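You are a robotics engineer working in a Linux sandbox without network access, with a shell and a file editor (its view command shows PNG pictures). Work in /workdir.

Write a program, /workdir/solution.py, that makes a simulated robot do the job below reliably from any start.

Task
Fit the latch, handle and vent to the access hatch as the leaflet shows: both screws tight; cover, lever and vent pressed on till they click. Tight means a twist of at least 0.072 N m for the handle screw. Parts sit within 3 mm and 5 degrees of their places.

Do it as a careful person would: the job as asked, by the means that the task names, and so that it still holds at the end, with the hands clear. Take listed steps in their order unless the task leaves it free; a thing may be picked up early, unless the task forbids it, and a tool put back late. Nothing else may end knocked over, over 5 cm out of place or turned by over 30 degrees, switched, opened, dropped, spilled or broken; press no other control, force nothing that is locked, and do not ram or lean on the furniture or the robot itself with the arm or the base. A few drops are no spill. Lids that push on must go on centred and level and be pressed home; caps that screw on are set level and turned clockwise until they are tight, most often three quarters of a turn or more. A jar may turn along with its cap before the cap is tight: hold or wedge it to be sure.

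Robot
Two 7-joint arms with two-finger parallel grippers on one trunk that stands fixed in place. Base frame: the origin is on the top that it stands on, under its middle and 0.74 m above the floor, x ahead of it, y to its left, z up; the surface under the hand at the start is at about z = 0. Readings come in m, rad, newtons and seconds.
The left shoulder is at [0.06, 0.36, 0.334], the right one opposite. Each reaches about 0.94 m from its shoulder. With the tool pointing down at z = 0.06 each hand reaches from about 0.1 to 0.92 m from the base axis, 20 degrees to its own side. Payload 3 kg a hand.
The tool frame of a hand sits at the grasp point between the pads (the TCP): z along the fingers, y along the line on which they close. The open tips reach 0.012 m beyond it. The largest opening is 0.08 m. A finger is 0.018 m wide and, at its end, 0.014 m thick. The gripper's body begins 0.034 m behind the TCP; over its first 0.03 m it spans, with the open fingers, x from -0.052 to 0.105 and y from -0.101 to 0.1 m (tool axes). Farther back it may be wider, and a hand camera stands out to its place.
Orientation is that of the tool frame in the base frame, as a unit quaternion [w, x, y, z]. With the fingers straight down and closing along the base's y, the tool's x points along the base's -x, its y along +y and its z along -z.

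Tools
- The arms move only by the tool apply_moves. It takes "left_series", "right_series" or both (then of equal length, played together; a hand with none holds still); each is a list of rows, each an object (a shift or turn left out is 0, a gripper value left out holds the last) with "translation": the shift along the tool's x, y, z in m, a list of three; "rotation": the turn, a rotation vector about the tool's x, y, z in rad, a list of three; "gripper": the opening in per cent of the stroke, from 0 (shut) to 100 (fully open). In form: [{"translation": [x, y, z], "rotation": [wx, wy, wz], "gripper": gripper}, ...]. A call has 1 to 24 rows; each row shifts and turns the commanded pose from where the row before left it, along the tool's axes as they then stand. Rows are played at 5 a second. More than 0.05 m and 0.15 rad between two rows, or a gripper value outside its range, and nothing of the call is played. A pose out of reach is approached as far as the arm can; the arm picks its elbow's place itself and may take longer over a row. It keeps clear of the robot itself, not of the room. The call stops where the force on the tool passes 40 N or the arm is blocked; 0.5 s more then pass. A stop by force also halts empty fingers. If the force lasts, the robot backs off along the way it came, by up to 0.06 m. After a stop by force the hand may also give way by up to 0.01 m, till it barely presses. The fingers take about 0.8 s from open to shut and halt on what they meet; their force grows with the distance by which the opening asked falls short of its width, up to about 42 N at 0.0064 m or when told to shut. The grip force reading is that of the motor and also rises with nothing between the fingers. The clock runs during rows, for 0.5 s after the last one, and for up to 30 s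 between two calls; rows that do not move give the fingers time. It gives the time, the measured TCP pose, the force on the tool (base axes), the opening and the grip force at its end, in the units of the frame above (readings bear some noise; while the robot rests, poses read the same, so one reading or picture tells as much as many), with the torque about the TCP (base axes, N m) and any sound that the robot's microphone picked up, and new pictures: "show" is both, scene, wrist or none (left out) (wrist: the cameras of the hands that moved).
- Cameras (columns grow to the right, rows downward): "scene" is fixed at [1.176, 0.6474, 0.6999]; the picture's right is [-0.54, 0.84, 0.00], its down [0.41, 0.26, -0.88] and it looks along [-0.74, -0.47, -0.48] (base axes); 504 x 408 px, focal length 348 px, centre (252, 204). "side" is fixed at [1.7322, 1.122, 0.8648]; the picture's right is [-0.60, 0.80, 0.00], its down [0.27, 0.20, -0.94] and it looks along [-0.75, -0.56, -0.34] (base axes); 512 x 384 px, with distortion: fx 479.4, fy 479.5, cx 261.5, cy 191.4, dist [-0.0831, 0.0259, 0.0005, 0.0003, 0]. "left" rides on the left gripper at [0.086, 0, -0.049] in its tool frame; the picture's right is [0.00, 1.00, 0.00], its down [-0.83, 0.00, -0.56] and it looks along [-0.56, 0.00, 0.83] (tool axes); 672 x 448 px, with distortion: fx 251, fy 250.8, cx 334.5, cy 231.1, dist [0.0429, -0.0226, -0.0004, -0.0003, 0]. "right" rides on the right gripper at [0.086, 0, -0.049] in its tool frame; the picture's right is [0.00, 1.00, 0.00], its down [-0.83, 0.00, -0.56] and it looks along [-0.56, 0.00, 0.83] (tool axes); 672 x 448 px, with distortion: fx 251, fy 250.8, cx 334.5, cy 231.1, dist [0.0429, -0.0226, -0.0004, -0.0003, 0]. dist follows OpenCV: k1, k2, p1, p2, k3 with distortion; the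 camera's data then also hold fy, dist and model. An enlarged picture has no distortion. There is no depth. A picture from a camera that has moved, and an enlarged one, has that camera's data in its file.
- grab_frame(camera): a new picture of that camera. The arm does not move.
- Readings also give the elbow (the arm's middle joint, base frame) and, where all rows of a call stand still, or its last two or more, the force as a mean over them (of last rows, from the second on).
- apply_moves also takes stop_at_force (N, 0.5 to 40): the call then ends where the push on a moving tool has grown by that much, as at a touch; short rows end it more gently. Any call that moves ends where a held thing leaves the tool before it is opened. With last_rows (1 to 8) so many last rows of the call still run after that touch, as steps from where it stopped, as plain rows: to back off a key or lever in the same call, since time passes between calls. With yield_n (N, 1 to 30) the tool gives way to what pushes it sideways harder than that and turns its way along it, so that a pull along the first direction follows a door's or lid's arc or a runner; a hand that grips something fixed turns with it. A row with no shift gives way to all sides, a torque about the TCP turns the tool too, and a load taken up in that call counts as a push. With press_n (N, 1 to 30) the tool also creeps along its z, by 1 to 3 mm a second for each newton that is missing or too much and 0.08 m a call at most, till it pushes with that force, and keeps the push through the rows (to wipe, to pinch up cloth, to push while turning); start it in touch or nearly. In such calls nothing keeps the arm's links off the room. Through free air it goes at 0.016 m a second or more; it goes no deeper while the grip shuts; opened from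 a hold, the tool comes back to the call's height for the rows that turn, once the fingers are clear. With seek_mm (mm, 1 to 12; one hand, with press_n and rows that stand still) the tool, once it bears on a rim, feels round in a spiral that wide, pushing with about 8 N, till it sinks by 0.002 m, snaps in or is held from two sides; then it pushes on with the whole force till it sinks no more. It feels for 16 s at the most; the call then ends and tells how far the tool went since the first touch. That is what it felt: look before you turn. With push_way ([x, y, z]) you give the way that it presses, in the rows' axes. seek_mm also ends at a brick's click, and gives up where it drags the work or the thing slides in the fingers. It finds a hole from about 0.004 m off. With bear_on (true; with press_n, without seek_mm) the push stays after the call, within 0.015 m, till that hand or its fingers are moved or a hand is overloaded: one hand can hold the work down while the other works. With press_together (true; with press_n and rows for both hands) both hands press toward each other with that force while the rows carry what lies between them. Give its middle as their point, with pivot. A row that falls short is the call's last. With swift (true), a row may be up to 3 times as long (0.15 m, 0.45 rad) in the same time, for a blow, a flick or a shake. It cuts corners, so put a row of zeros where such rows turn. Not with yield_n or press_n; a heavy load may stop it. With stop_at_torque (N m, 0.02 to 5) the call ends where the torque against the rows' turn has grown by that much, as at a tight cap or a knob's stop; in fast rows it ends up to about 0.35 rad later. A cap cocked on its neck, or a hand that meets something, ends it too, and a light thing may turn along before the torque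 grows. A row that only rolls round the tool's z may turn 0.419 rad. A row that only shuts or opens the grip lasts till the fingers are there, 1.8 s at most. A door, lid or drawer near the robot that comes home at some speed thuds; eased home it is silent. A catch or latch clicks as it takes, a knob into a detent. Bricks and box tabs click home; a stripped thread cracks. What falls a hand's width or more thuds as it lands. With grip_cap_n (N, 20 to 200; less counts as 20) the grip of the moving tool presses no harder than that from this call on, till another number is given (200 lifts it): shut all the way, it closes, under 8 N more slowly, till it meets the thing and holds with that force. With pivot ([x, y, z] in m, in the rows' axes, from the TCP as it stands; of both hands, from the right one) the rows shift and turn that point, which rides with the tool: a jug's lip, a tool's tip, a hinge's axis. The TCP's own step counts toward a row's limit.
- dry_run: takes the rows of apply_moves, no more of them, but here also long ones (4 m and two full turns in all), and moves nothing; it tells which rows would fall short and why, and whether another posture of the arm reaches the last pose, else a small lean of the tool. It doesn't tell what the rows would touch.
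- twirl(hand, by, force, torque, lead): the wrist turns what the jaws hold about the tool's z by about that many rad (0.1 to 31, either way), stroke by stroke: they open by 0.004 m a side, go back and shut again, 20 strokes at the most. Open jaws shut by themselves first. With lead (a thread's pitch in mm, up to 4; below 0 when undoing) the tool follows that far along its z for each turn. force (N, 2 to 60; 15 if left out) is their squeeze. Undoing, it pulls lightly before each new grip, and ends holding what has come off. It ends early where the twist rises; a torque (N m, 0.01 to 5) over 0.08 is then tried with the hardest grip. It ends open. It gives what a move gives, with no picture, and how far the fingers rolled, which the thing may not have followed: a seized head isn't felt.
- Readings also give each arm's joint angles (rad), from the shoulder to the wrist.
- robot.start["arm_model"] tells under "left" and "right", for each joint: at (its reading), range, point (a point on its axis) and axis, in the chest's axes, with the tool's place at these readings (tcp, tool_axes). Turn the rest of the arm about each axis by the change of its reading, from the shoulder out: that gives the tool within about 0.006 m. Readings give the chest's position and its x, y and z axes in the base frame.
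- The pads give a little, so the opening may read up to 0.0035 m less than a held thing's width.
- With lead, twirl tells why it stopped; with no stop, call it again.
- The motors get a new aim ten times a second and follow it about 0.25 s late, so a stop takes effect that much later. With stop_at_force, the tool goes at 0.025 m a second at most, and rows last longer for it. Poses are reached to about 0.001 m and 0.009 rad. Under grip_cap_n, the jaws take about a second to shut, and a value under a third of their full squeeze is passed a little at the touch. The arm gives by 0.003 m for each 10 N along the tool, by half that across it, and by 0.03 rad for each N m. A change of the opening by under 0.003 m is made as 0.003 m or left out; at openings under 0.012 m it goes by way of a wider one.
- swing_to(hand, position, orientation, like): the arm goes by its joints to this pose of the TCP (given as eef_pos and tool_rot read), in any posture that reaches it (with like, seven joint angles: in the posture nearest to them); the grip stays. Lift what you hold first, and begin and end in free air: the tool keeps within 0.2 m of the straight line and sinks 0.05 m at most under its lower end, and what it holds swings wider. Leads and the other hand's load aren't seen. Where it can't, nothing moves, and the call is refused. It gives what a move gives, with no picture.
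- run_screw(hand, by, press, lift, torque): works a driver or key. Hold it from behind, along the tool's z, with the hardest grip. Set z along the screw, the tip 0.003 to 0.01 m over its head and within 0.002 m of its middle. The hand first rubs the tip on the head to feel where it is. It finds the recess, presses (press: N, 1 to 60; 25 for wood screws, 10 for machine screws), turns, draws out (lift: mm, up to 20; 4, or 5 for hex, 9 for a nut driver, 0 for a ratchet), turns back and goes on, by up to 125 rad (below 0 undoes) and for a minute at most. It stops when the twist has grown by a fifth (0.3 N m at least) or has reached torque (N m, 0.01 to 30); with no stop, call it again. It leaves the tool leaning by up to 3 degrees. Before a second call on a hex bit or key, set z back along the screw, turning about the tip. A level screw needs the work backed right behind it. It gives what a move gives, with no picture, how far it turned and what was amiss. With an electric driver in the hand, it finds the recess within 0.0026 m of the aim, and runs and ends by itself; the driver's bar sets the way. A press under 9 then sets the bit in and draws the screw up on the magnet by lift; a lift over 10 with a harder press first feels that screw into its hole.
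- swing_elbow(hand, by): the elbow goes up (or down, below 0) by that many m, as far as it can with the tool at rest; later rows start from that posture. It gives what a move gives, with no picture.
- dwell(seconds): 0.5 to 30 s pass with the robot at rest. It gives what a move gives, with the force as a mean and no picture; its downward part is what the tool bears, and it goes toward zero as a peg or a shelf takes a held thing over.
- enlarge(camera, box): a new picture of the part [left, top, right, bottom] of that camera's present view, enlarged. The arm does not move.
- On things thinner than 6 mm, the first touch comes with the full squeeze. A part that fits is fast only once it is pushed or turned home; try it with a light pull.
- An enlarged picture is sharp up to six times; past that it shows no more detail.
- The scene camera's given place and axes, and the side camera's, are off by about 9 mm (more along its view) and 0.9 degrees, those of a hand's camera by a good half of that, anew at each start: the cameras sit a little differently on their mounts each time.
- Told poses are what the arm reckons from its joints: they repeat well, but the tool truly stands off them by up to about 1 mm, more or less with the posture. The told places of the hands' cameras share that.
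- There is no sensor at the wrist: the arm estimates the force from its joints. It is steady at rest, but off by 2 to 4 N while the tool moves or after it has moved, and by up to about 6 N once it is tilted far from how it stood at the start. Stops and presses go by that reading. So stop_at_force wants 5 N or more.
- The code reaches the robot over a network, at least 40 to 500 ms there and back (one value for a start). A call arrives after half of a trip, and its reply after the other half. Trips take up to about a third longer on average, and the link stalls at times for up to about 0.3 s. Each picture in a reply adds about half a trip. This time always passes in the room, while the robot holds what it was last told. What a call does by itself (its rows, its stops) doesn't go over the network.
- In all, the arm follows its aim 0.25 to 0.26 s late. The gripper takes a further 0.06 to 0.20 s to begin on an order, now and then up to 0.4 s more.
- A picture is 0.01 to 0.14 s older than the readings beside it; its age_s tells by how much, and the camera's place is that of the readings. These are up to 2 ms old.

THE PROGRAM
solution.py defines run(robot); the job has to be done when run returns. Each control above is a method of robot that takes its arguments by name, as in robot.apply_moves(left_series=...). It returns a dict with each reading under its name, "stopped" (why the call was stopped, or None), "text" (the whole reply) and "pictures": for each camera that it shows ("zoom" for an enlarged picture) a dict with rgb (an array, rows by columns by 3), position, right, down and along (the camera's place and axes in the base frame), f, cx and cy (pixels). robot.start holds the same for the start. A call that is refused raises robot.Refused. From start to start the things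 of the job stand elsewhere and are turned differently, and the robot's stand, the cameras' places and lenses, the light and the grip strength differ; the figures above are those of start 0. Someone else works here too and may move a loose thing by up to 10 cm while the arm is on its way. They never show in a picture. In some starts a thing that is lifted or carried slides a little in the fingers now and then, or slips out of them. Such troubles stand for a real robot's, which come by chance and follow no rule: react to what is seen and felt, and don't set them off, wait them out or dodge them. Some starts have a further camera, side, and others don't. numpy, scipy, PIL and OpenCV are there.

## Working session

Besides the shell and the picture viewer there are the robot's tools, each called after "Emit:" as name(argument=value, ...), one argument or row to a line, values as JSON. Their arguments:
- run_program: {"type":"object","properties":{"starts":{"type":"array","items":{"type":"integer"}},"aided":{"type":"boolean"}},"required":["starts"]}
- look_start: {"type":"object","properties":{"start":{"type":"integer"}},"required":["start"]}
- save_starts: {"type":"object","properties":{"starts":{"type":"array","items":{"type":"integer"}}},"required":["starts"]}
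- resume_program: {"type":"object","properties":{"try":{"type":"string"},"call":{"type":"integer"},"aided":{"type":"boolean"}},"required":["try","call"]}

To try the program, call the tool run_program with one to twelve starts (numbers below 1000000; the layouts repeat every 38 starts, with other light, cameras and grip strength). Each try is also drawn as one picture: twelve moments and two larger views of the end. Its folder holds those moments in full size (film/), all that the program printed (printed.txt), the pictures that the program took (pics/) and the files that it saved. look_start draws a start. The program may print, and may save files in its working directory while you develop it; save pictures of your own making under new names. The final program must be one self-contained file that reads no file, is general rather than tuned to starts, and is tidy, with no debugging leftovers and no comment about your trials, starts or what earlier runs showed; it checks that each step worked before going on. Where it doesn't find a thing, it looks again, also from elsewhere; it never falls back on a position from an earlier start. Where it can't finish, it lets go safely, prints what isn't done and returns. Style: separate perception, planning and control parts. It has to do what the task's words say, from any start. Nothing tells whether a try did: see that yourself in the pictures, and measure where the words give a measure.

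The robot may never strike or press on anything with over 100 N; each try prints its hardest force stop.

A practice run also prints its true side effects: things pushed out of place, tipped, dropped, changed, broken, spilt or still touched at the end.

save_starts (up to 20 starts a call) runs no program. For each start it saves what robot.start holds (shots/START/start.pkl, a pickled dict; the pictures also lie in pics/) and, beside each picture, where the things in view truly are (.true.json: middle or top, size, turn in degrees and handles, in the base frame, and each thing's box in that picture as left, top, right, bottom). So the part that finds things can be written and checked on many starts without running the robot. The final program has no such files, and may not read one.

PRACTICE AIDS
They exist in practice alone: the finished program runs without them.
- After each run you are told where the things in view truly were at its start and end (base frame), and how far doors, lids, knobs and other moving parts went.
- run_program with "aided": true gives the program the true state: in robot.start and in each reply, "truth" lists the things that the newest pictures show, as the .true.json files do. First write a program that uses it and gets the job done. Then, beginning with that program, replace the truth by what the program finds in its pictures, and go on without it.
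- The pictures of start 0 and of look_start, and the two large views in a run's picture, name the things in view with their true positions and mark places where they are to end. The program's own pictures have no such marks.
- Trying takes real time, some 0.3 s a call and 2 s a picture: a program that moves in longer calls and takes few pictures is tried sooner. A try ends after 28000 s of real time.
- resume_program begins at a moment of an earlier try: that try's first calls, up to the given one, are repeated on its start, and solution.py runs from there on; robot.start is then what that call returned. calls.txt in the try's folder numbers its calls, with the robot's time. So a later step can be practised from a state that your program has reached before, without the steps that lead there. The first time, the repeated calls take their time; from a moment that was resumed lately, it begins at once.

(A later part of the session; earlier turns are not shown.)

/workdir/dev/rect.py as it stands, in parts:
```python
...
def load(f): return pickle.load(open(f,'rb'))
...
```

```bash
cd /workdir; cat src/h_sight.py
```

```text
# ======================================================================================
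# Control: looking
# ======================================================================================

def look_for_bench(hands):
    """Raises both hands, looks across the bench from there, and gives its rough pose."""
    for hand in hands:
        hand.glide(frame((*hand.pose[:2, 3], 0.46), hand.pose[:3, :3]), step=45 * MM)
    found = [(0.0, None)]
    for aside in (0, 25 * DEG, -25 * DEG, 55 * DEG, -55 * DEG):
        for hand in hands:
            place = place_of(plan_rest(hand))
            yaw = math.atan2(-place[1], 0.5 - place[0]) - aside * np.sign(place[1])
            hand.go(frame(place, downward(yaw, 5 * DEG)))
            picture = hand.wide_picture()
            found += [find_bench(picture, near) for _, near in sorted(yellow_places(picture), key=lambda b: -b[0])[:3]]
        score, bench = max(found, key=lambda item: item[0])
        if aside and score > 0.14:
            return bench
    raise Trouble("the bench with the driver was not found")


def level_points(pose, xs, ys, z):
    return apply(pose, [(x, y, z) for x in xs for y in ys])


def lie_over(pose, x, y, places):
    return is_inside(False, np.array([x, y, 1]), apply(inverse(pose), places))


class Sight:
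    """Moves the camera of a hand about and keeps the world up to date with what it shows."""

    PATCH = np.array([[-0.2, -0.11], [0.59, 0.31]])
    TILES = ((-0.06, 0.18), (0.19, 0.18), (0.44, 0.18), (0.44, -0.01), (0.19, -0.01), (-0.06, -0.01))
    # The merit of a fit that is believed where a thing is expected, and of one that ends a search.
    SURE, PLAIN = 0.55, 0.7

    def __init__(self, hand):
        self.hand, self.world = hand, hand.world
        self.is_calibrated = False

    def views(self, points, distance, slant, count=1, earlier=(), without=(), margin=12 * MM, azimuth=None):
        """Pictures of the points from so many sides."""
        pictures = []
        self.hand.open_wide()
        for _ in range(count):
            eyes = [place_of(picture.pose) for picture in (*earlier, *pictures)]
            self.hand.go_to_any(plan_views(self.hand, points, distance, slant, eyes, azimuth, without))
            pictures.append(self.hand.zoom(points, margin))
        return pictures

    def match(self, thing, pictures, poses, pose_spread, reach, restarts=0, pivot=None):
        shape = PLATE_IN_RECESS if thing.kind is PLATE and thing.fitted else thing.kind.shape
        return best_fit(pictures, shape, poses, pose_spread, reach, self.world.solids([thing]), restarts, pivot)

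    # The whole bench

    def tile_view(self, x, y, earlier):
        """A picture of one tile of the bench. A later one makes a point of what the earlier ones missed."""
        points = level_points(self.world.bench, x + np.linspace(-0.125, 0.125, 9), y + np.linspace(-0.095, 0.095, 7),
                              4 * MM)
        fixed = self.world.solids(self.world.parts)
        points = points[Solids(fixed + SURROUNDINGS.placed(self.world.bench)).distances(points).min(-1) > 0]
        if len(points) < 4:
            return []
        missed = [points[hidden(points, place_of(picture.pose), fixed)] for picture in earlier]
        try:
            return self.views(np.vstack([points] + 3 * missed), 0.33, (20 if earlier else 12) * DEG, 1, earlier)
        except Unreachable:
            return []

    def scan(self, earlier=None):
        """One more picture of each tile, added to its earlier ones."""
        return [before + self.tile_view(*tile, before) for tile, before in zip(self.TILES, earlier or [[]] * 6)]

    def survey(self):
        """Finds the hatch, the error of the camera's mount, the exact place of the holders, and the parts."""
        world, spindle = self.world, next(part for part in self.world.parts if part.kind is SPINDLE)
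        tiles = self.scan()
        world.hatch.pose = find_hatch(sum(tiles, []), world.bench, self.PATCH, world.shapes()).pose
        tiles = self.scan(tiles)
        far = sum(tiles, [])
        self.calibrate(far)
        world.bench = refine_bench(far, world.bench, [(HATCH.shape, world.hatch.pose)]).pose
        world.driver.pose, spindle.pose = world.bench @ DRIVER_IN_HOLDER, world.bench @ SPINDLE_IN_HOLDER
        world.is_surveyed = True
        self.list_parts(far)

    def list_parts(self, pictures):
        """Finds the parts whose places are not known, the plainest first."""
        order = (VENT, COVER, PLATE, LATCH, CASSETTE, LEVER, SPINDLE, SCREW)
        for part in sorted((part for part in self.world.parts if part.pose is None), key=lambda p: order.index(p.kind)):
            fits = self.candidates(part, pictures, self.PATCH, False)
            part.pose = fits[0].pose if fits and fits[0].merit > 0.4 else None

    def review(self):
        """Looks over the whole bench again, for things that are no longer where they were."""
        pictures = sum(self.scan(self.scan()), [])
        for part in self.world.loose():
            fit = self.match(part, pictures, [part.pose], LYING_SPREAD, 3 * MM)
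            if fit.score < 0.35 and part.kind is not SPINDLE:
                part.pose = None
        self.list_parts(pictures)

    # The hatch

    def hatch_views(self, count):
        top = level_points(self.world.hatch.pose, (-0.125, 0.125), (-0.095, 0.095), HATCH_TOP)
        return self.views(top, 0.3 if self.hand.load is None else 0.2, 20 * DEG, count, margin=0.06)

    def calibrate(self, far=()):
        """Finds the error of the camera's mount, by the hatch as it is seen from afar and from close by."""
        world, pose = self.world, self.world.hatch.pose
        riders = [solid for part in world.riders() for solid in part.kind.shape.placed(part.pose)]
        detail = (level_points(pose @ VENT_AXIS, (-0.03, 0.065), (-0.075, 0.03), HATCH_TOP) if riders
                  else level_points(pose @ SPINDLE_AXIS, (-0.035, 0.035), (-0.035, 0.057), HATCH_TOP))
        fit = fit_mount(far or self.hatch_views(5), self.views(detail, 0.16, 35 * DEG, 3),
                        self.hand.mount, pose, riders)
        if fit.score < 0.6:
            raise Trouble("the hatch was not found")
        world.move_hatch(fit.pose)
        self.is_calibrated = True

    def locate_hatch(self):
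        """Checks the hatch's pose from above, and searches for it where it has gone."""
        world, hatch, pictures = self.world, self.world.hatch, self.hatch_views(2)
        fit = self.match(hatch, pictures, [hatch.pose], spread(4, 4, 0, 0, 0, 2), 6 * MM, 8)
        for attempt in range(3):
            if fit.score > 0.75:
                break
            pictures += sum(self.scan(), []) if attempt else []
            pose = find_hatch(pictures, world.bench, self.PATCH, world.shapes([hatch, *world.parts])).pose
            blockers = world.solids([hatch, *world.parts]) + [
                solid for part in world.riders()
                for solid in part.kind.shape.placed(pose @ inverse(hatch.pose) @ part.pose)]
            fit = best_fit(pictures, HATCH.shape, [pose, hatch.pose], spread(4, 4, 0, 0, 0, 2), 6 * MM, blockers, 6)
        if fit.score < 0.55:
            raise Trouble("the hatch was not found")
        world.move_hatch(fit.pose)

    def refit_hatch(self, pictures, near, anchor=None):
        """Corrects the hatch's pose by what close pictures show around a place, of it or of a part on it."""
        hatch = self.world.hatch
        anchor = anchor or hatch
        fit = self.match(anchor, pictures, [anchor.pose], spread(1.5, 1.5, 0, 0, 0, 0.3), 3 * MM, 6, frame(near))
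        if fit.count > 20:
            if fit.score < 0.5:
                raise Trouble(f"the {anchor.name} is not where it was")
            self.world.move_hatch(fit.pose @ inverse(anchor.pose) @ hatch.pose)

    # Loose parts

    def candidates(self, part, pictures, patch, thorough):
        world = self.world
        solids = Solids(world.solids([part]))

        def is_free(height):
            return lambda places: solids.distances(places + (height + 4 * MM) * EZ).min(-1) > 3 * MM

        def on_hatch(places):
            return lie_over(world.hatch.pose, 0.125, 0.095, places) & is_free(HATCH_TOP)(places)

        def by_plate(places):
            return lie_over(world.hatch.pose @ SPINDLE_AXIS, 0.042, 0.042, places)

        levels = [(0.0, (lambda places: np.ones(len(places), bool)) if part.kind is LEVER else is_free(0.0), True)]
        if part.taken_from is not None:
            levels.append((HATCH_TOP, on_hatch, True))
            levels += [(HATCH_TOP, on_hatch, False), (HATCH_TOP, by_plate, False)] * (part.kind is SCREW)
        return search_part(part.kind, pictures, world.bench, patch, world.shapes([part]), levels, thorough)

    def confirm(self, part, pose):
        """Looks closely at a place where the part may be, and gives the best fit there."""
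        kind, part.pose = part.kind, pose
        is_standing = kind is SPINDLE and abs(pose[2, 2]) > 0.9
        pictures = self.views(apply(pose, kind.corners), 0.14 + kind.radius, 28 * DEG, 2, without=[part])
        rests = [] if kind is LEVER or is_standing else resting_like(kind, pose)
        rests = [rest for rest in rests if has_room(self.world, part, rest)]
        fits = [self.match(part, pictures, rests, LYING_SPREAD, 4 * MM, 3)] if rests else []
        if kind is LEVER and is_on_spindle(self.world, pose):
            rests = [drooping_like(self.world, pose)]
            fits = [self.match(part, pictures, rests, DROOPING_SPREAD, 3 * MM, 4, rests[0])]
            fits[0].merit += 0.1
        if not fits or fits[0].merit < self.PLAIN:
            fits.append(self.match(part, pictures, [pose], STANDING_SPREAD if is_standing else 0.6 * PROPPED_SPREAD,
                                   4 * MM, 8))
            fits[-1].merit -= 0.08 * bool(rests)
        part.pose = None
        for fit in fits if kind is SCREW else ():
            # Half hidden, a screw would fit the edge of almost anything.
            fit.merit *= min(1.0, 0.2 + fit.share)
        return max(fits, key=lambda fit: fit.merit)

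    def search(self, part, pictures, patch):
        """Looks closely at the likeliest places that pictures of a patch show, and gives the fits there."""
        def promise(fit):
            middle = apply(fit.pose, part.kind.middle)
            return fit.merit - 0.15 * sum(np.linalg.norm(middle - place) < 12 * MM for place in part.searched)

        tried = []
        for thorough in (False, True):
            for fit in sorted(self.candidates(part, pictures, patch, thorough), key=promise)[:-4:-1]:
                if fit.merit > 0.35 and all(has_shifted(part.kind, fit.pose, pose, 6 * MM) for pose in tried):
                    tried.append(fit.pose)
                    part.searched.append(apply(fit.pose, part.kind.middle))
                    with contextlib.suppress(Unreachable):
                        yield self.confirm(part, fit.pose)
                    part.pose = None

    def locate(self, part):
        """Finds a part: where it was, else around there, else anywhere on the bench.

        A screw that has been seen again and again without being got hold of may be a mere mark.
        """
        sure, best = self.SURE + 0.03 * (part.kind is SCREW), None
        part.sightings += 1
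        if part.pose is not None:
            part.last_place = part.middle if part.last_place is None else part.last_place
            best = self.confirm(part, part.pose)
        elif part.taken_from is not None:
            with contextlib.suppress(Unreachable):
                best = self.confirm(part, part.taken_from)
            best, part.pose = best if best and best.merit > self.PLAIN else None, None
        if best is None or best.merit < (self.PLAIN if part.kind is SCREW and part.sightings > 2 else sure):
            for pictures, patch in self.ever_wider(part.last_place, best and best.pictures):
                for fit in self.search(part, pictures, patch):
                    best = fit if best is None or fit.merit > best.merit else best
                    if best.merit > self.PLAIN:
                        break
                if best is not None and best.merit > (sure if patch is self.PATCH else self.PLAIN):
                    break
            else:
                raise Trouble(f"the {part.name} was not found")
        part.pose, part.last_place = best.pose, None

    def ever_wider(self, place, close_ups):
        """Pictures and the patches that they show: around the place if there is one, then of the whole bench."""
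        def around(reach):
            middle = apply(inverse(self.world.bench), place)[:2]
            return np.clip([middle - reach, middle + reach], *self.PATCH)

        if close_ups:
            yield close_ups, around(0.05)
        if place is not None:
            points = level_points(self.world.bench, *np.linspace(*around(0.13), 6).T, 0.02)
            yield self.views(points, 0.3, 18 * DEG, 3), around(0.13)
        for _ in range(2):
            self.locate_hatch()
            yield sum(self.scan(self.scan()), []), self.PATCH

    def glance(self, thing, pose_spread, least=0.45):
        """Corrects a thing's pose by one picture from where the hand is. Tells False if it is seen to be gone."""
        picture = self.hand.zoom(apply(thing.pose, thing.kind.corners), 8 * MM)
        fit = self.match(thing, [picture], [thing.pose], pose_spread, 3 * MM, 2)
        if abs(fit.state[2]) > 1.5 * MM:
            fit = self.match(thing, [picture], [thing.pose], pose_spread * (3, 3, 1, 1, 1, 1), 3 * MM, 2)
        if fit.share > 0.3 and fit.score > least:
            thing.pose = fit.pose
        return fit.share <= 0.3 or fit.score > least

    # What the hand holds

    def measure_load(self, thing, guesses=()):
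        """Measures how a thing sits between the fingers."""
        hand, (kind, held) = self.hand, self.hand.load
        picture = hand.zoom(apply(hand.pose @ held, kind.corners), 10 * MM, is_of_load=True)
        poses = [hand.pose @ guess for guess in (held, *guesses)]
        if kind is SCREW:
            fit = fit_held_screw(picture, poses, hand.pose[:3, 1], self.world.solids())
        else:
            doubt = NUDGED_SPREAD if guesses else HELD_SPREAD[kind]
            fit = self.match(thing, [picture], poses, doubt, 2.5 * MM, 4, hand.pose)
            sunk = self.match(thing, [picture], [moved(fit.pose, -EZ * depth * MM) for depth in range(3, 20, 3)],
                              HELD_SPREAD[kind] * (1, 1, 2, 1, 2, 1), 2.5 * MM, 2, hand.pose)
            fit = sunk if sunk.score > fit.score + 0.035 else fit
            if fit.score < 0.7:
                slid = self.match(thing, [picture], poses, SLID_SPREAD, 6 * MM, 24, hand.pose)
                fit = slid if slid.score > fit.score + 0.1 else fit
        if fit.score < 0.4:
            raise Trouble(f"the {thing.name} does not sit in the fingers as it should")
        hand.load = kind, inverse(hand.pose) @ fit.pose

    # What has been fitted

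    def inspect(self, part):
        """Looks at a part that was left at its seat. Gives its pose there, or None if it is not there."""
        world, kind = self.world, part.kind
        guess = world.hatch.pose @ part.seat.home if part.pose is None else part.pose
        home = seated_like(world, part, guess)
        points = apply(home, kind.corners)
        points = points[points[:, 2] > 0.05] if kind is not LATCH else points[kind.corners[:, 1] > 0.05]
        azimuths = [yaw_of(home) + turned * DEG for turned in (60, 120)] if kind is LATCH else [None, None]
        tall = [] if kind is not SCREW else [other for other in world.parts if other.kind is SPINDLE]
        ignored = [thing for thing in (world.hatch, *world.riders())[kind is LATCH:] if thing not in tall]
        pictures = []
        for azimuth in azimuths:
            pictures += self.views(points, 0.13 + kind.radius, (45 if kind is LATCH else 32) * DEG, 1, pictures,
                                   ignored, 25 * MM, azimuth)
        before, part.pose = part.pose, home
        try:
            self.refit_hatch(pictures, points.mean(0), world.hatch if kind is COVER else anchor_of(world, part))
        finally:
            home, part.pose = part.pose, before
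        blockers = world.solids([part, world.hatch] if kind is CASSETTE else [part])
        fits = fits_at_seat(kind, pictures, home, guess, blockers)
        # What seems to lie deeper than home is the empty seat, which all parts but the lever resemble.
        fits = [fit for fit in fits if kind is LEVER or misfit(world, part, fit.pose)[1] > -2.2 * MM]
        return max(fits, key=lambda fit: fit.merit).pose if fits else None
```

```bash
cd /workdir; cat src/i_handling.py; sed -n 1,75p src/f_moves.py
```

```text
# ======================================================================================
# Control: taking, putting down and making room
# ======================================================================================

class Handling:
    """Moves things about with one hand."""

    FIRM, GENTLE = 200, 25

    def __init__(self, hand):
        self.hand, self.sight, self.world = hand, Sight(hand), hand.world
        self.held = None

    def take(self, thing, reach):
        """Takes a thing and measures how it is held. Till it is gripped, the reach counts as one to avoid."""
        hand, kind, planned = self.hand, thing.kind, thing.pose
        if not hand.open_wide(reach.out[-1]):
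            hand.set_opening(reach.opening)
        self.world.mishaps.append(reach.tool)
        hand.go(*reach.out[::-1], reach.tool, *reach.over, without=[thing])
        if not self.sight.glance(thing, GLANCE_SPREAD):
            raise Trouble(f"the {thing.name} is not where it was")
        correction = thing.pose @ inverse(planned)
        way_in = [correction @ pose for pose in (*reach.out[::-1], reach.tool)]
        hand.set_opening(reach.opening)
        if hand.feel_along(*way_in[1:]) > 2 * MM:
            hand.glide(*way_in[-2::-1])
            raise Trouble(f"the fingers met something on their way to the {thing.name}")
        hand.grip(self.GENTLE if kind in (COVER, VENT) else self.FIRM)
        if hand.opening < max(0.5 * grasps_of(kind).widths[reach.grasp] - 3 * MM, 1 * MM):
            hand.set_opening(reach.opening)
            hand.glide(*way_in[-2::-1])
            raise Trouble(f"the fingers missed the {thing.name}")
        self.world.mishaps.pop()
        unturned = inverse(hand.pose) @ thing.pose
        unturned[1, 3] -= apply(unturned, place_of(inverse(reach.held)))[1]
        thing.taken_from, thing.pose, thing.sightings = thing.pose, None, 0
        self.held, hand.load = thing, (kind, reach.held)
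        tool = way_in[-1]
        if kind is LEVER and is_on_spindle(self.world, thing.taken_from):
            # Askew, the lever would take the spindle along.
            tool = flat(*place_of(thing.taken_from), yaw_of(thing.taken_from)) @ inverse(reach.held)
            hand.glide(tool, step=4 * MM)
        hand.glide(*(moved(tool, place_of(pose) - place_of(reach.tool)) for pose in reach.over), step=8 * MM)
        self.sight.measure_load(thing, holds_after_nudge(hand, unturned) if reach.is_nudged else ())

    def let_go(self, opening, way_out):
        """Opens the fingers and leaves by a way that is given as seen from the tool."""
        hand, thing, tool = self.hand, self.held, self.hand.aim
        thing.pose = hand.pose @ hand.load[1]
        self.held = hand.load = None
        hand.set_opening(opening)
        hand.glide(*(tool @ pose for pose in way_out), step=8 * MM)

    def put_down(self, places, anyhow=False):
        """Leaves the held part at the best of the places, or wherever it first touches there. Tells if it did."""
        hand, part = self.hand, self.held
        for _ in range(3):
            reaches = plan_putting(hand, part, places)
            if not reaches:
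                break
            reach, held = reaches[0], hand.load[1]
            hand.go(*reach.over[::-1], reach.tool, *reach.out, without=[part])
            if not anyhow:
                self.sight.measure_load(part)
                if has_shifted(part.kind, held, hand.load[1], 2.5 * MM):
                    continue
            hand.glide(reach.over[0])
            if hand.feel_along(reach.tool) < 4 * MM or anyhow:
                self.let_go(reach.opening, [inverse(reach.tool) @ pose for pose in reach.out])
                return True
            hand.glide(*reach.over)
            places = [place for place in places if np.linalg.norm(place[1][:2, 3] - (reach.tool @ held)[:2, 3]) > 0.03]
        return False

    def empty_hand(self):
        """Gets rid of the held part, even if it is not known just how it sits in the fingers."""
        hand, part = self.hand, self.held
        places = [(0, pose) for pose in stopovers(self.world, part)]
        places += [(1 + rank, pose) for rank, pose in parking_places(self.world, part, [])]
        with contextlib.suppress(Trouble):
            if (self.put_down(places, True)
                    or self.put_down([(cost, as_held(hand, pose)) for cost, pose in places], True)):
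                return
        if not self.note_drop():
            hand.feel_along(frame((*hand.aim[:2, 3], 0), hand.aim[:3, :3]))
            self.let_go(min(hand.opening + 6 * MM, hand.FULL_OPENING), [inverse(hand.aim) @ moved(hand.aim, EZ * 0.06)])

    def put_away(self):
        """Lifts the hand into free air, without any part in it."""
        self.note_drop()
        self.hand.get_clear()
        if self.held in self.world.parts:
            self.empty_hand()
            self.hand.get_clear()

    def rest(self):
        """Takes the arm out of the other one's way, with the elbow up. It keeps the driver if it holds it."""
        self.put_away()
        space = self.hand.space()
        pose = space.lifted(plan_rest(self.hand))
        postures, costs = space.postures(pose)
        self.hand.go_to_any((0, [pose], postures[i]) for i in np.argsort(costs + np.abs(postures[:, 2]))[::8])

    def note_drop(self):
        """Tells whether the held thing has left the fingers, and if so, notes where to look for it."""
        hand, thing = self.hand, self.held
        if thing is None or hand.load is not None:
            return False
        self.held, thing.last_place = None, place_of(hand.pose)
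        likely = [thing.taken_from] + ([self.world.hatch.pose @ thing.seat.home] if thing.seat else [])
        near = [pose for pose in likely if np.linalg.norm((place_of(pose) - thing.last_place)[:2]) < 0.03]
        thing.pose = near[0] if near else None
        return True

    def park(self, part, keep_out):
        """Moves a loose part out of the way, if it can be reached, and tells whether it could."""
        self.sight.locate(part)
        places = list(parking_places(self.world, part, keep_out))
        reach = plan_fetch(self.hand, part, lambda: places)
        if reach:
            self.take(part, reach)
            if not self.put_down(places):
                self.empty_hand()
        return bool(reach)

    def drag_hatch(self, goal):
        """Slides the hatch over the bench by one of its walls, in as many strokes as that takes."""
        hand, world, lift = self.hand, self.world, EZ * 45 * MM
        for stroke in range(5):
            distance, angle = difference(world.hatch.pose, goal)
            if distance + 0.12 * angle < (8 + 3 * stroke) * MM:
                return
            planned = world.hatch.pose
            drag = plan_drag(hand, hatch_path(planned, goal))
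            if not drag and stroke:
                return
            if not drag:
                raise Trouble("the hatch could not be slid to where it is needed")
            tools, opening, posture = drag
            hand.set_opening(opening)
            hand.go(moved(tools[0], lift), posture=posture)
            around = level_points(frame((*tools[0][:2, 3], 0)), (-0.065, 0.065), (-0.065, 0.065), HATCH_TOP)
            self.sight.refit_hatch([hand.zoom(around)], place_of(tools[0]))
            grasp = inverse(planned) @ tools[0]
            if hand.feel_along(world.hatch.pose @ grasp) < 2 * MM:
                hand.grip(self.FIRM)
                hand.glide(*tools[1:], step=5 * MM)
                world.move_hatch(flat(*(hand.pose @ inverse(grasp))[:2, 3], 0, yaw_of(hand.pose @ inverse(grasp))))
                hand.set_opening(opening)
            hand.glide(moved(hand.pose, lift), step=8 * MM)
            self.sight.locate_hatch()

    def move_hatch(self, wishes=()):
        for path, in_the_way, keep_out in itertools.islice(plan_hatch_move(self.hand, wishes), 4):
            if all(self.park(part, keep_out) for part in in_the_way):
                return self.drag_hatch(path[-1])
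        raise Cramped("there is no room to move the hatch")

    def make_way(self, part, at_seat):
        """Moves what keeps the hand from a part, or from its seat."""
        hand, world = self.hand, self.world
        others = [other for other in world.loose() if other is not part]
        if at_seat:
            accesses, movable = [seat_accesses(hand, part, others)[0][1]], others
        elif part in world.riders():
            accesses, movable = sources(hand, part, others), others
        else:
            accesses, movable = sources(hand, part, [world.hatch, *world.riders(), *others]), [world.hatch, *others]
        rooms = [swept_by(reach, part.kind) for reach in some_reaches(accesses)]
        options = [(room, blockers_of(room, movable)) for room in rooms]
        for room, blockers in sorted(options, key=lambda option: len(option[1]) + 2 * (world.hatch in option[1]))[:4]:
            if blockers == [world.hatch]:
                return self.move_hatch([room for room, blockers in options if blockers == [world.hatch]])
            if blockers and all(self.park(other, room) for other in blockers if other is not world.hatch):
                return
        raise Cramped(f"the hand can't get at the {part.name}" + "'s seat" * at_seat)

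    def fetch(self, part):
        """Gets the part into the hand in a way that lets it go to its seat, and gives the reach there."""
        hand, world = self.hand, self.world
        for _ in range(9):
            if self.held is None:
                if not leaves_seats_free(world, world.hatch.pose[None]).all():
                    self.move_hatch()
                self.sight.locate(part)
            seat = Choice(seat_accesses(hand, part))
            stops = functools.cache(functools.partial(rank_stopovers, hand, part, seat))
            if self.held is None:
                is_open = bool(best_transfer(seat))
                reach = is_open and plan_fetch(hand, part, stops, seat)
                if not reach:
                    self.make_way(part, at_seat=not is_open)
                    continue
                self.take(part, reach)
            delivery = plan_delivery(hand, part)
            if delivery:
                return delivery
            if not self.put_down(stops()):
                self.empty_hand()
        raise Cramped(f"the {part.name} could not be got into the right grip")


# ======================================================================================
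# Planning: getting a part from where it lies to its seat
# ======================================================================================

# How far above its place a part may be let go where the fingertips would touch first.
RAISES = (0, 1 * MM, 2.5 * MM)
# A screw is led as deep into its hole as the fingertips allow, since it may tip over as it drops.
SCREW_RAISES = (-3.5 * MM, -2 * MM, -1 * MM, *RAISES, 4.5 * MM)


def nudges(kind):
    """The nudges that the part will follow, the smallest first."""
    most = {SCREW: 45, LEVER: 15}.get(kind, 0 if kind.is_round else 30)
    shifts = [0] if kind is SPINDLE else [0, -12 * MM, 12 * MM, -24 * MM, 24 * MM]
    pairs = itertools.product(np.arange(-most, most + 1, 15) * DEG, shifts)
    return sorted(pairs, key=lambda nudge: abs(nudge[0]) + 25 * abs(nudge[1]))


def sources(hand, part, without=()):
    """The accesses to a loose part that leave room for the hand, the plainest first."""
    for nudge in nudges(part.kind):
        for play in (8 * MM,) if any(nudge) else (8 * MM, 4 * MM):
            access = Access(hand, part.kind, part.pose, play, [part, *without], nudge=nudge)
            if access.usable.any():
                yield access


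def holds_after_nudge(hand, unturned):
    """How a nudged part may sit in the fingers: more or less turned into line, and slid along them."""
    (kind, held), along = hand.load, unit(np.cross(hand.pose[2, :3], EY))
    holds = [moved(blend(held, unturned, share), along * slid * MM)
             for share in (0, 0.5, 1) for slid in (0, -6, 6, -12, 12)]
    pads = Solids(hand_shape(hand.opening + 3 * MM).solids[:4])
    return list(itertools.compress(holds, pads.gaps(Solids(kind.shape.solids), holds).min(1) > -1.5 * MM))


def release_pose(world, part):
    return world.hatch.pose @ moved(part.seat.home, part.seat.short)


def seated_like(world, part, pose):
    """The pose of the part at its seat that is most like the given one."""
    return min((world.hatch.pose @ part.seat.home @ copy for copy in part.kind.symmetries),
               key=lambda home: difference(home, pose)[1])


def misfit(world, part, pose):
    """How far a part at that pose is beside its way into the seat, how far short of home, and by what angle."""
    home, way = seated_like(world, part, pose), world.hatch.pose[:3, :3] @ unit(part.seat.way)
    offset = apply(pose, part.kind.middle) - apply(home, part.kind.middle)
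    angle = angle_between(pose[:3, 2], home[:3, 2]) if part.kind.is_round else difference(pose, home)[1]
    return np.linalg.norm(np.cross(offset, way)), -offset @ way, angle


def may_be_at_seat(world, part):
    if part.pose is None:
        seat = place_of(world.hatch.pose @ part.seat.home)
        return part.last_place is None or np.linalg.norm((part.last_place - seat)[:2]) < 0.06
    aside, out, angle = misfit(world, part, part.pose)
    return aside < 6 * MM and -6 * MM < out < 0.04 and angle < 20 * DEG


def is_on_spindle(world, pose):
    aside = (place_of(pose) - place_of(world.hatch.pose @ SPINDLE_AXIS))[:2]
    return np.linalg.norm(aside) < 8 * MM and pose[2, 2] > 0.9


def drooping_like(world, pose):
    """The pose near the given one in which the lever rests on the spindle before it is pressed on."""
    quarters = round(yaw_of(inverse(world.hatch.pose) @ pose) / (90 * DEG))
    return world.hatch.pose @ SPINDLE_AXIS @ flat(0, 0, 71 * MM, quarters * 90 * DEG) @ turn(EY, 6 * DEG)
```

```bash
cd /workdir/dev; cat ../runs/041_start406/pics/016_zoom.json 2>/dev/null | cut -c1-400 || true; ls ../runs/041_start406/pics | grep json | sed -n 8,12p; cat > t93.py <<'EOF'
import sys,glob,json,cv2,numpy as np
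# top-down rectified crops of a point in all zooms of a run
d='/workdir/runs/'+sys.argv[1]+'/pics/'; P=np.array(list(map(float,sys.argv[2:5]))); yaw=np.radians(float(sys.argv[5])); R=0.012; N=110; out=[]
ax=np.array([np.cos(yaw),np.sin(yaw),0]); ay=np.array([-np.sin(yaw),np.cos(yaw),0])
for f in sorted(glob.glob(d+'*_zoom.json')):
    c=json.load(open(f)); c=c.get('camera',c)
    pos,r,dn,al=[np.array(c[k]) for k in('position','right','down','along')]
    g=np.linspace(-R,R,N); W=P+g[None,:,None]*ax-g[:,None,None]*ay-pos
    z=W@al; u=c['f']*(W@r)/z+c['cx']; v=c['f']*(W@dn)/z+c['cy']
    if z.min()<.03 or u.min()<0 or v.min()<0 or u.max()>671 or v.max()>447 or c['f']/z.mean()<2500: continue
    im=cv2.remap(cv2.imread(f[:-4]+'png'),u.astype('f4'),v.astype('f4'),cv2.INTER_CUBIC); im=cv2.convertScaleAbs(im,alpha=1.4)
    cv2.putText(im,f.split('/')[-1][:-10],(2,11),0,.4,(0,255,255),1); out.append(im)
while len(out)%13: out.append(0*out[0])
cv2.imwrite('/workdir/pics/m.png',np.vstack([np.hstack(out[i:i+13]) for i in range(0,len(out),13)])); print(len(out))
EOF
python3 t93.py 041_start406 0.529 0.151 0.090 -179
```

```text
011_right.json
015_zoom.json
017_zoom.json
020_zoom.json
022_zoom.json
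52
```

View /workdir/pics/m.png

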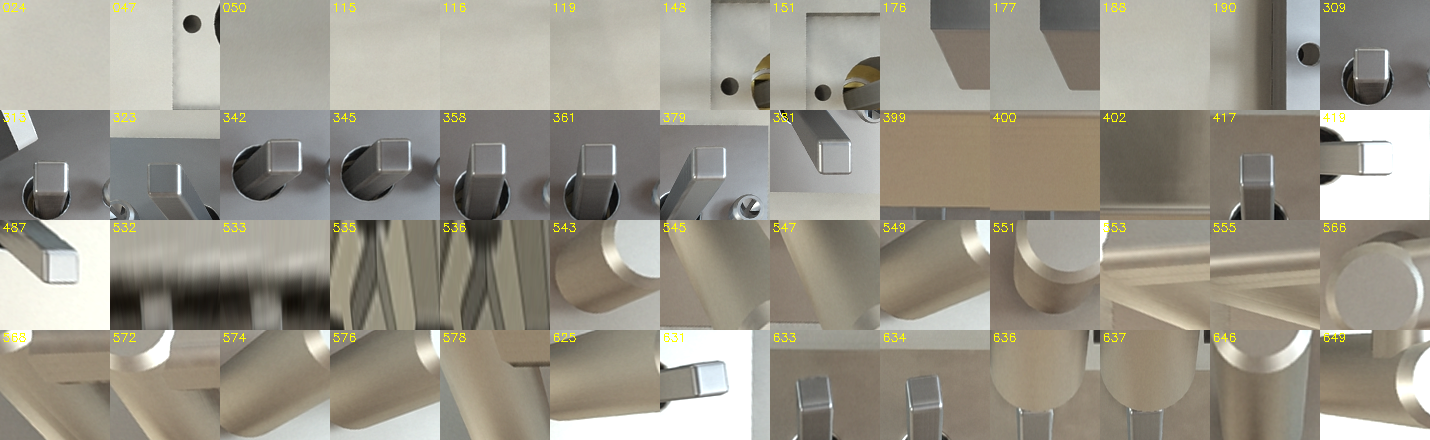

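```bash
cd /workdir; cat src/g_control.py; grep -n "def still_serves" -A14 src/f_moves.py; grep -n "def holds_neck" -A8 src/*.py; grep -n "def anchor_of" -A10 src/*.py; grep -n "def seat_accesses" -A28 src/f_moves.py; grep -n "SPREAD" src/c_search.py | head -20
```

```text
# ======================================================================================
# Control: one arm with its gripper and camera
# ======================================================================================

class Hand:
    FULL_OPENING = 0.08
    TOLD_MOUNT = frame((0.086, 0, -0.049), axes_from((-0.5623, 0, 0.8269), (-0.8269, 0, -0.5623)))

    def __init__(self, robot, side, world):
        self.robot, self.side, self.world = robot, side, world
        self.arm = Arm(robot.start, side)
        self.load = None
        self.read(robot.start)
        self.aim = self.pose
        self.mount, self.camera_shifts = np.eye(4), []
        self.lens = self.picture_of(robot.start["pictures"][side])

    def read(self, reply):
        w, x, y, z = reply[f"{self.side}_tool_rot"]
        self.pose = frame(reply[f"{self.side}_eef_pos"], Rotation.from_quat([x, y, z, w]).as_matrix())
        self.joints = np.array(reply[f"{self.side}_joint angles"])
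        self.opening = reply[f"{self.side}_finger_gap"]
        self.force = np.array(reply[f"{self.side}_wrist_force"])
        self.world.sounds += reply.get("heard") or ""
        centres = self.arm.spheres(self.arm.links(self.joints[None]))[0]
        # Near the other arm's foot, the robot would swing its elbow away by itself.
        radii = self.arm.radii + np.where(self.arm.sphere_links <= 1, 0.055, 0.02)
        self.world.arms[self.side] = ([(True, frame(c), np.full(3, r)) for c, r in zip(centres, radii)]
                                      + [(False, self.pose @ shift(0.025, 0, -0.08), np.array([0.11, 0.13, 0.12]))])
        return reply

    def space(self, opening=None, without=()):
        return Space(self.world, self.arm, self.opening if opening is None else opening, self.load, without)

    def go(self, pose, *onward, posture=None, without=()):
        """Swings through free air to the pose, in a posture from which it can glide through the onward ones."""
        ranked = self.space(without=without).ranked_postures(self.joints, pose, *onward)
        goals = [posture] if posture is not None else [joints for joints, _ in itertools.islice(ranked, 3)]
        for _ in range(3):
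            route = next(filter(None, (self.space().route(self.joints, goal) for goal in goals)), None)
            if route is None or all(map(self.swing, route[:-1])) and self.swing(route[-1], pose):
                break
        if not self.is_at(pose):
            raise Unreachable("there is no free way for the arm")

    def is_at(self, pose):
        return max(difference(self.aim, pose)) < 1e-4

    def go_to_any(self, options):
        """Goes to the start of the first of the options (cost, poses, posture) that it can get to."""
        for _, poses, posture in options:
            with contextlib.suppress(Unreachable):
                self.go(poses[0], posture=posture)
                return poses
        raise Unreachable("the arm can't reach the place")

    def swing(self, joints, pose=None):
        """Goes by the joints and tells whether the arm kept to them.

        A swing that is refused is made in halves, or along a straight line once it is short.
        """
        pose = self.arm.forward(joints) if pose is None else pose
        x, y, z, w = Rotation.from_matrix(pose[:3, :3]).as_quat()
        try:
            self.settle(pose, self.read(self.robot.swing_to(hand=self.side, position=pose[:3, 3].tolist(),
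                                                            orientation=[w, x, y, z], like=joints.tolist())))
        except self.robot.Refused:
            if np.abs(joints - self.joints).max() > 0.45:
                return self.swing((self.joints + joints) / 2) and self.swing(joints, pose)
            self.glide(self.arm.forward((self.joints + joints) / 2), pose)
        if not self.is_at(pose):
            raise Unreachable("the arm did not get to where it was sent")
        return np.abs(joints - self.joints).max() < 0.4

    def settle(self, wanted, reply):
        """Keeps track of the pose that the motors aim at, and of whether the load is still there."""
        distance, angle = difference(self.pose, wanted)
        give = 8 * MM + 0.4 * MM * np.linalg.norm(self.force)
        self.aim = self.pose if reply["stopped"] or distance > give or angle > 0.1 else wanted
        is_slack = self.opening < 1 * MM or reply[f"{self.side}_grasp_force"] < 2
        if self.load is not None and (is_slack or "left the" in (reply["stopped"] or "")):
            name, self.load = self.load[0].name, None
            raise Trouble(f"the {name} slipped out of the fingers")

    def play(self, rows, **options):
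        return self.read(self.robot.apply_moves(**{f"{self.side}_series": rows}, **options))

    def glide(self, *poses, step=15 * MM, **options):
        """Moves along straight lines through the poses, by at most a step per row. Tells how far short it ended."""
        path = [self.aim]
        for pose in poses:
            distance, angle = difference(path[-1], pose)
            count = max(1, math.ceil(max(distance / step, angle / min(8 * step, 0.14))))
            path += [blend(path[-1], pose, (i + 1) / count) for i in range(count)]
        for first in range(0, len(path) - 1, 24):
            part = path[first:first + 25]
            steps = [inverse(a) @ b for a, b in zip(part, part[1:])]
            reply = self.play([{"translation": s[:3, 3].tolist(), "rotation": vector_of(s[:3, :3]).tolist()}
                               for s in steps], **options)
            self.settle(part[-1], reply)
            if self.aim is not part[-1]:
                break
        return difference(self.pose, poses[-1])[0]

    def feel_along(self, *poses, force=8, step=4 * MM):
        """Glides till it meets something. A stop that does not come again at the same place was no touch."""
        poses, before = list(poses), np.inf
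        while True:
            short = self.glide(poses[0], step=step, stop_at_force=force)
            if short < 1.5 * MM and len(poses) > 1:
                poses, before = poses[1:], np.inf
            elif short < 1.5 * MM or before - short < 2 * MM:
                return difference(self.pose, poses[-1])[0]
            else:
                before = short
                self.glide(blend(self.pose, poses[0], -3 * MM / short))

    def get_clear(self):
        """Lifts the hand into free air."""
        lifted = self.space().lifted(self.aim)
        if lifted is not None and difference(lifted, self.aim)[0] > 1 * MM:
            self.glide(lifted, step=8 * MM)

    def set_opening(self, opening):
        if abs(opening - self.opening) > 1.5 * MM:
            self.play([{"gripper": float(np.clip(100 * opening / self.FULL_OPENING, 0, 100))}])

    def open_wide(self, *places):
        """Takes the empty fingers out of the camera's view, if there is room for that here and at the places."""
        is_free = self.load is None and self.space(self.FULL_OPENING).gaps([self.pose, *places]).min() > Space.FREE
        if is_free:
            self.set_opening(self.FULL_OPENING)
        return is_free

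    def grip(self, force):
        """Shuts the fingers. A stop by force halts them, so they are then told again."""
        for _ in range(3):
            if not self.play([{"gripper": 0}], grip_cap_n=force)["stopped"]:
                return
            self.aim = self.pose

    def zoom(self, points, margin=0.0, is_of_load=False):
        """An enlarged picture of the part of the view that holds the points."""
        pixels, depth = self.lens.project(np.array(points), self.pose @ self.TOLD_MOUNT @ self.mount)
        low, high = np.clip([pixels.min(0), pixels.max(0)], 0, self.lens.size)
        half = (high - low) / 2 + margin * self.lens.focal / depth.min()
        half = self.lens.size / 2 * np.clip((2 * half / self.lens.size).max(), 1 / 6, 1)
        middle = np.clip((low + high) / 2, half, self.lens.size - half)
        reply = self.robot.enlarge(camera=self.side, box=[*(middle - half).tolist(), *(middle + half).tolist()])
        picture = self.picture_of(reply["pictures"]["zoom"])
        self.pose = picture.told @ inverse(self.TOLD_MOUNT)
        picture.in_the_way = hand_shape(self.opening).placed(self.pose)[:9]
        if self.load is not None and not is_of_load:
            picture.in_the_way += self.load[0].shape.placed(self.pose @ self.load[1])
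        return picture

    def wide_picture(self):
        return self.picture_of(self.robot.grab_frame(camera=self.side)["pictures"][self.side])

    def picture_of(self, data):
        """The camera's told places stand off the tool's readings by a steady shift, which is taken out."""
        self.camera_shifts.append(data["position"] - place_of(self.pose @ self.TOLD_MOUNT))
        return Picture({**data, "position": data["position"] - np.median(self.camera_shifts, 0)}, self.mount)
126:def still_serves(hand, part, reach, tool):
127-    """Whether a reach to a part's seat can be used with the tool at another pose, as the part is held by now."""
128-    distance, angle = difference(inverse(reach.held), inverse(hand.load[1]))
129-    return distance < 5 * MM and angle < 10 * DEG and hand.space(reach.opening, [part]).hand_gaps([tool])[0] > -1 * MM
130-
131-
132-def plan_leaving(hand, part, pose, way=-0.03 * EZ):
133-    """The cost and the reach by which the part that the hand holds gets to a pose."""
134-    for raised in RAISES:
135-        access = Access(hand, part.kind, moved(pose, EZ * raised), 5 * MM, [part], way, Grasps.in_use(hand))
136-        transfer = best_transfer(access)
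137-        if transfer:
138-            return transfer[0] + 400 * raised, transfer[1]
139-    return None
140-
src/f_moves.py:99:def holds_neck(poses):
src/f_moves.py-100-    """Whether tools at these poses in the lever's frame hold it by the neck from above, and so can press it on."""
src/f_moves.py-101-    return (np.hypot(poses[..., 0, 3], poses[..., 1, 3]) < 9 * MM) & (poses[..., 2, 2] < -math.cos(25 * DEG))
src/f_moves.py-102-
src/f_moves.py-103-
src/f_moves.py-104-def seat_accesses(hand, part, without=(), grasps=None, raised=0.0):
src/f_moves.py-105-    """The accesses to a part's seat, with their costs. The lever can also wait there for a better grip."""
src/f_moves.py-106-    grasps, world = grasps or grasps_of(part.kind), hand.world
src/f_moves.py-107-    pose, way = moved(release_pose(world, part), EZ * raised), world.hatch.pose[:3, :3] @ part.seat.way
src/f_moves.py:85:def anchor_of(world, part):
src/f_moves.py-86-    """The thing that shows best where the part's seat is."""
src/f_moves.py-87-    kind = {SCREW: PLATE, COVER: PLATE, LEVER: COVER}.get(part.kind)
src/f_moves.py-88-    return next((other for other in world.parts if other.kind is kind), world.hatch)
src/f_moves.py-89-
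src/f_moves.py-90-
src/f_moves.py-91-def can_lead(hand, kind, grasps):
src/f_moves.py-92-    """With which grasps a part can be led into its seat. For the camera, a screw must point past its own head."""
src/f_moves.py-93-    if kind is not SCREW:
src/f_moves.py-94-        return grasps.widths > 5 * MM
src/f_moves.py-95-    cosines = unit(grasps.poses[:, :3] @ hand.TOLD_MOUNT[:, 3])[:, 2]
104:def seat_accesses(hand, part, without=(), grasps=None, raised=0.0):
105-    """The accesses to a part's seat, with their costs. The lever can also wait there for a better grip."""
106-    grasps, world = grasps or grasps_of(part.kind), hand.world
107-    pose, way = moved(release_pose(world, part), EZ * raised), world.hatch.pose[:3, :3] @ part.seat.way
108-    options = [(0, 0, can_lead(hand, part.kind, grasps))]
109-    if part.kind is LEVER:
110-        waiting = [(4, 0, ~holds_neck(grasps.poses))] + [(7, yaw, True) for yaw in (90, 180, 270)]
111-        is_waiting = part.pose is not None and is_on_spindle(world, part.pose)
112-        options = [(0, 0, holds_neck(grasps.poses))] + [(cost + 10 * is_waiting, *rest) for cost, *rest in waiting]
113-    return [(cost, Access(hand, part.kind, pose @ turn(EZ, yaw * DEG), 5 * MM, [part, *without], way, grasps, wanted))
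114-            for cost, yaw, wanted in options]
115-
116-
117-def plan_delivery(hand, part):
118-    """The reach by which the part that the hand holds gets to its seat."""
119-    for raised in SCREW_RAISES if part.kind is SCREW else RAISES:
120-        transfer = best_transfer(Choice(seat_accesses(hand, part, (), Grasps.in_use(hand), raised)))
121-        if transfer:
122-            return transfer[1]
123-    return None
124-
125-
126-def still_serves(hand, part, reach, tool):
127-    """Whether a reach to a part's seat can be used with the tool at another pose, as the part is held by now."""
128-    distance, angle = difference(inverse(reach.held), inverse(hand.load[1]))
129-    return distance < 5 * MM and angle < 10 * DEG and hand.space(reach.opening, [part]).hand_gaps([tool])[0] > -1 * MM
130-
131-
132-def plan_leaving(hand, part, pose, way=-0.03 * EZ):
209:MOUNT_SPREAD = spread(4, 4, 9, 0.5, 0.5, 0.5)
217:                    mount_spread=MOUNT_SPREAD) for half in (0, math.pi) for reach in (16 * MM, 30 * MM)),
225:        mount[:] = mount if attempt == 0 else twisted(np.eye(4), random.normal(0, MOUNT_SPREAD * (attempt > 1)))
229:                      mount_spread=MOUNT_SPREAD)
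288:        fits = [best_fit(pictures, kind.shape, [home, guess], SEATED_SPREAD, 3 * MM, blockers, 2)]
290:        fits.append(best_fit(pictures, kind.shape, [guess, home], COCKED_SPREAD, 5 * MM, blockers, 8))
339:        fits.append(best_fit(pictures, kind.shape, [pose], LYING_SPREAD if is_flat else PROPPED_SPREAD,
345:LYING_SPREAD = spread(2, 2, 0.2, 0.3, 0.3, 4)
346:PROPPED_SPREAD = spread(5, 5, 5, 14, 14, 7)
347:STANDING_SPREAD = spread(2, 2, 0.5, 2, 2, 8)
348:DROOPING_SPREAD = spread(1, 1, 1.5, 2, 2, 3)
349:GLANCE_SPREAD = spread(1, 1, 0.7, 0, 0, 3)
350:SEATED_SPREAD = spread(1.5, 1.5, 3, 2, 2, 2)
351:COCKED_SPREAD = spread(2.5, 2.5, 4, 7, 7, 3)
352:NUDGED_SPREAD = spread(2, 2, 1, 5, 3, 8)
353:SLID_SPREAD = spread(5, 0.5, 5, 3, 12, 3)
354:HELD_SPREAD = collections.defaultdict(lambda: spread(1, 0.3, 0.7, 0.5, 1, 1), {
```

```bash
cd /workdir; for d in runs/039_start*; do echo $d $(grep -E " ck (9|10)\b" $d/log.txt | cut -c1-40 | tr '\n' ' ') $(sed -n '/STEP 9/,/STEP 10/p' $d/log.txt | grep -c "TAKE lever"); done; sed -n '/STEP 9/,/STEP 10/p' runs/039_start303/log.txt | cut -c1-170; grep -n "def checkpoint" -A14 dev/*.py | cut -c1-220 | head -40
```

```text
runs/039_start268 ck 9 call 536 ck 10 call 617 3
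runs/039_start269 0
runs/039_start271 ck 9 call 412 ck 10 call 484 3
runs/039_start279 ck 9 call 447 ck 10 call 501 2
runs/039_start281 ck 9 call 493 ck 10 call 655 5
runs/039_start286 ck 9 call 711 ck 10 call 790 3
runs/039_start288 ck 9 call 481 ck 10 call 591 3
runs/039_start289 ck 9 call 502 ck 10 call 635 5
runs/039_start291 ck 9 call 536 ck 10 call 691 3
runs/039_start292 ck 9 call 402 ck 10 call 559 4
runs/039_start300 ck 9 call 360 ck 10 call 440 3
runs/039_start303 ck 9 call 429 ck 10 call 560 2
STEP 9 fit the lever real 1043
  #433 t735 157 confirm lever s0.78 sh1.00 d [0.1 -0.0 -0.9][0.6 1.8 -0.1]
  #433 t735 TAKE lever lean 47 open 28  tcp [0.0 -6.7 10.4]
  #436 t741 158 glance lever s0.78 sh0.67 d [0.8 0.2 -0.6][-0.0 0.0 0.1]
  #441 t750 159 measure_load lever s0.67 sh0.44 d [-0.8 0.1 -0.7][0.2 -0.9 0.5]
  #441 t750 160 measure_load lever s0.66 sh0.44 d [1.2 0.0 -1.4][0.4 -0.1 0.6]
  #441 t750 161 measure_load lever s0.67 sh0.44 d [-1.2 0.1 -0.4][0.4 -0.9 0.7]
  #441 t750 gap 17.3
  #445 t757 162 measure_load lever s0.76 sh0.39 d [-0.3 0.0 0.2][-0.2 -1.3 0.2]
  #445 t757 163 measure_load lever s0.44 sh0.65 d [11.2 -0.3 11.2][0.3 -3.2 -1.1]
  #446 t757 164 refit_hatch cover s0.71 sh0.93 d [0.6 -1.2 0.0][-0.0 -0.0 -0.2]
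  #448 t758 165 measure_load lever s0.82 sh0.38 d [1.3 -0.1 -0.2][-0.1 -0.8 -0.8]
  #448 t758 166 measure_load lever s0.51 sh0.65 d [6.2 0.1 7.4][0.1 -0.8 0.8]
  #449 t758 167 refit_hatch cover s0.62 sh0.96 d [-0.6 -0.3 0.0][0.0 0.0 -0.1]
  #451 t762 LETGO lever lean 42 F [2.3 -2.7 3.6] at [-62.6 38.1 75.2][0.0 0.3 -179.7]
  #460 t776 168 confirm lever s0.37 sh1.00 d [0.3 -0.4 0.0][4.1 1.0 -1.2]
  #460 t776 169 confirm lever s0.30 sh1.00 d [2.9 -1.8 -1.0][7.9 3.1 2.2]
  #464 t784 170 confirm lever s0.38 sh1.00 d [0.3 -0.5 -0.7][4.0 0.1 -0.7]
  #464 t784 171 confirm lever s0.76 sh1.00 d [0.2 0.5 0.9][-0.2 0.1 -0.1]
  #468 t790 172 confirm lever s0.52 sh0.75 d [-2.2 2.7 -1.5][1.8 1.4 -0.1]
  #472 t794 173 confirm lever s0.57 sh1.00 d [-1.1 0.3 0.2][1.5 -0.4 0.1]
  #482 t815 174 confirm lever s0.41 sh0.97 d [0.3 0.1 -0.1][4.2 0.3 -0.6]
  #482 t815 175 confirm lever s0.30 sh0.79 d [-5.5 -2.5 -7.5][5.1 -1.6 0.5]
  #486 t821 176 confirm lever s0.25 sh0.94 d [-1.1 -2.7 -4.0][-3.1 -3.0 -1.1]
  #490 t827 177 confirm lever s0.36 sh1.00 d [0.3 -0.1 0.2][4.0 0.6 -0.5]
  #490 t827 178 confirm lever s0.37 sh0.95 d [-3.4 -4.3 3.4][-1.1 7.0 1.2]
  #494 t836 179 confirm lever s0.41 sh1.00 d [0.6 -0.2 -0.0][4.0 0.3 0.7]
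  #494 t836 180 confirm lever s0.77 sh1.00 d [-0.0 0.3 -0.7][0.3 0.1 0.0]
  #498 t840 181 confirm lever s0.30 sh1.00 d [-2.1 2.4 -0.8][14.3 -0.8 -0.6]
  #502 t846 182 confirm lever s0.27 sh0.99 d [0.0 -0.5 -0.2][6.6 -0.3 -0.3]
  #506 t852 183 locate_hatch hatch s0.92 sh0.76 d [0.4 1.8 0.0][0.0 0.0 0.3]
  #534 t901 184 confirm lever s0.37 sh1.00 d [-0.6 -0.9 1.5][0.3 -4.2 -0.1]
  #534 t901 TAKE lever lean 4 open 28  tcp [-0.4 0.0 21.0]
  #536 t917 185 glance lever s0.81 sh1.00 d [-0.5 -0.7 0.3][-0.0 0.0 -0.0]
  #542 t927 186 measure_load lever s0.93 sh0.49 d [-1.2 0.0 -0.9][1.4 -0.4 0.8]
  #542 t927 187 measure_load lever s0.56 sh0.62 d [1.6 0.0 -0.5][0.1 1.9 -0.1]
  #542 t927 gap 19.9
  #544 t929 188 measure_load lever s0.88 sh0.49 d [-0.0 -0.2 0.0][0.0 0.1 0.3]
  #544 t929 189 measure_load lever s0.64 sh0.51 d [-0.9 0.0 -2.1][0.1 -5.3 0.8]
  #545 t929 190 refit_hatch cover s0.85 sh0.98 d [-0.0 -0.3 -0.0][0.0 0.0 0.0]
  #547 t931 191 measure_load lever s0.81 sh0.49 d [-0.1 -0.0 0.0][-0.0 -0.1 0.0]
  #547 t931 192 measure_load lever s0.53 sh0.61 d [-1.1 -0.0 0.2][-0.4 1.0 -0.8]
  #548 t931 193 refit_hatch cover s0.84 sh0.91 d [0.0 0.0 -0.0][-0.0 0.0 -0.1]
  #551 t937 REPLY row 9 (left hand): touch as was asked; the commanded pose no  z 90.5 F [-0.1 -1.0 7.9]
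  #552 t939 REPLY row 8 (left hand): touch as was asked; the commanded pose no heard: snap z 89.2 F [0.3 0.5 4.8]
  #553 t940 LETGO lever lean 8 F [3.0 -2.6 2.6] at [-62.5 37.9 69.2][-0.1 -0.3 -89.9]
  #560 t949 194 refit_hatch cover s0.79 sh0.80 d [-0.5 0.1 -0.0][0.0 0.0 -0.1]
  #560 t949 195 inspect lever s0.66 sh1.00 d [0.3 0.2 -1.0][-0.3 0.3 0.9]
  #560 t949 196 inspect lever s0.66 sh1.00 d [0.2 0.2 -0.2][-0.0 0.4 0.7]
 ck 10 call 560
STEP 10 fit the vent real 1393
dev/h.py:43:def checkpoint(tag,robot,state):
dev/h.py-44-    os.makedirs('my',exist_ok=True)
dev/h.py-45-    class P(pickle.Pickler):
dev/h.py-46-        def persistent_id(s,o):
dev/h.py-47-            if o is robot: return 'robot'
dev/h.py-48-            if isinstance(o,Kind): return 'K'+o.name
dev/h.py-49-            if isinstance(o,Seat): return 'S%d'%[x is o for x in SEATS].index(True)
dev/h.py-50-    P(open(f'my/ck_{tag}.pkl','wb')).dump((robot.n,robot.truth,state)); print(' ck',tag,'call',robot.n)
dev/h.py-51-def restore(path,robot):
dev/h.py-52-    import lib
dev/h.py-53-    class U(pickle.Unpickler):
dev/h.py-54-        def persistent_load(s,p): return robot if p=='robot' else SEATS[int(p[1:])] if p[0]=='S' else getattr(lib,p[1:].upper())
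dev/h.py-55-    n,tr,state=U(open(path,'rb')).load(); robot.n=n; robot.truth.update(tr); return state
dev/h.py-56-import json,glob
dev/h.py-57-def zooms(d,m=None):
```

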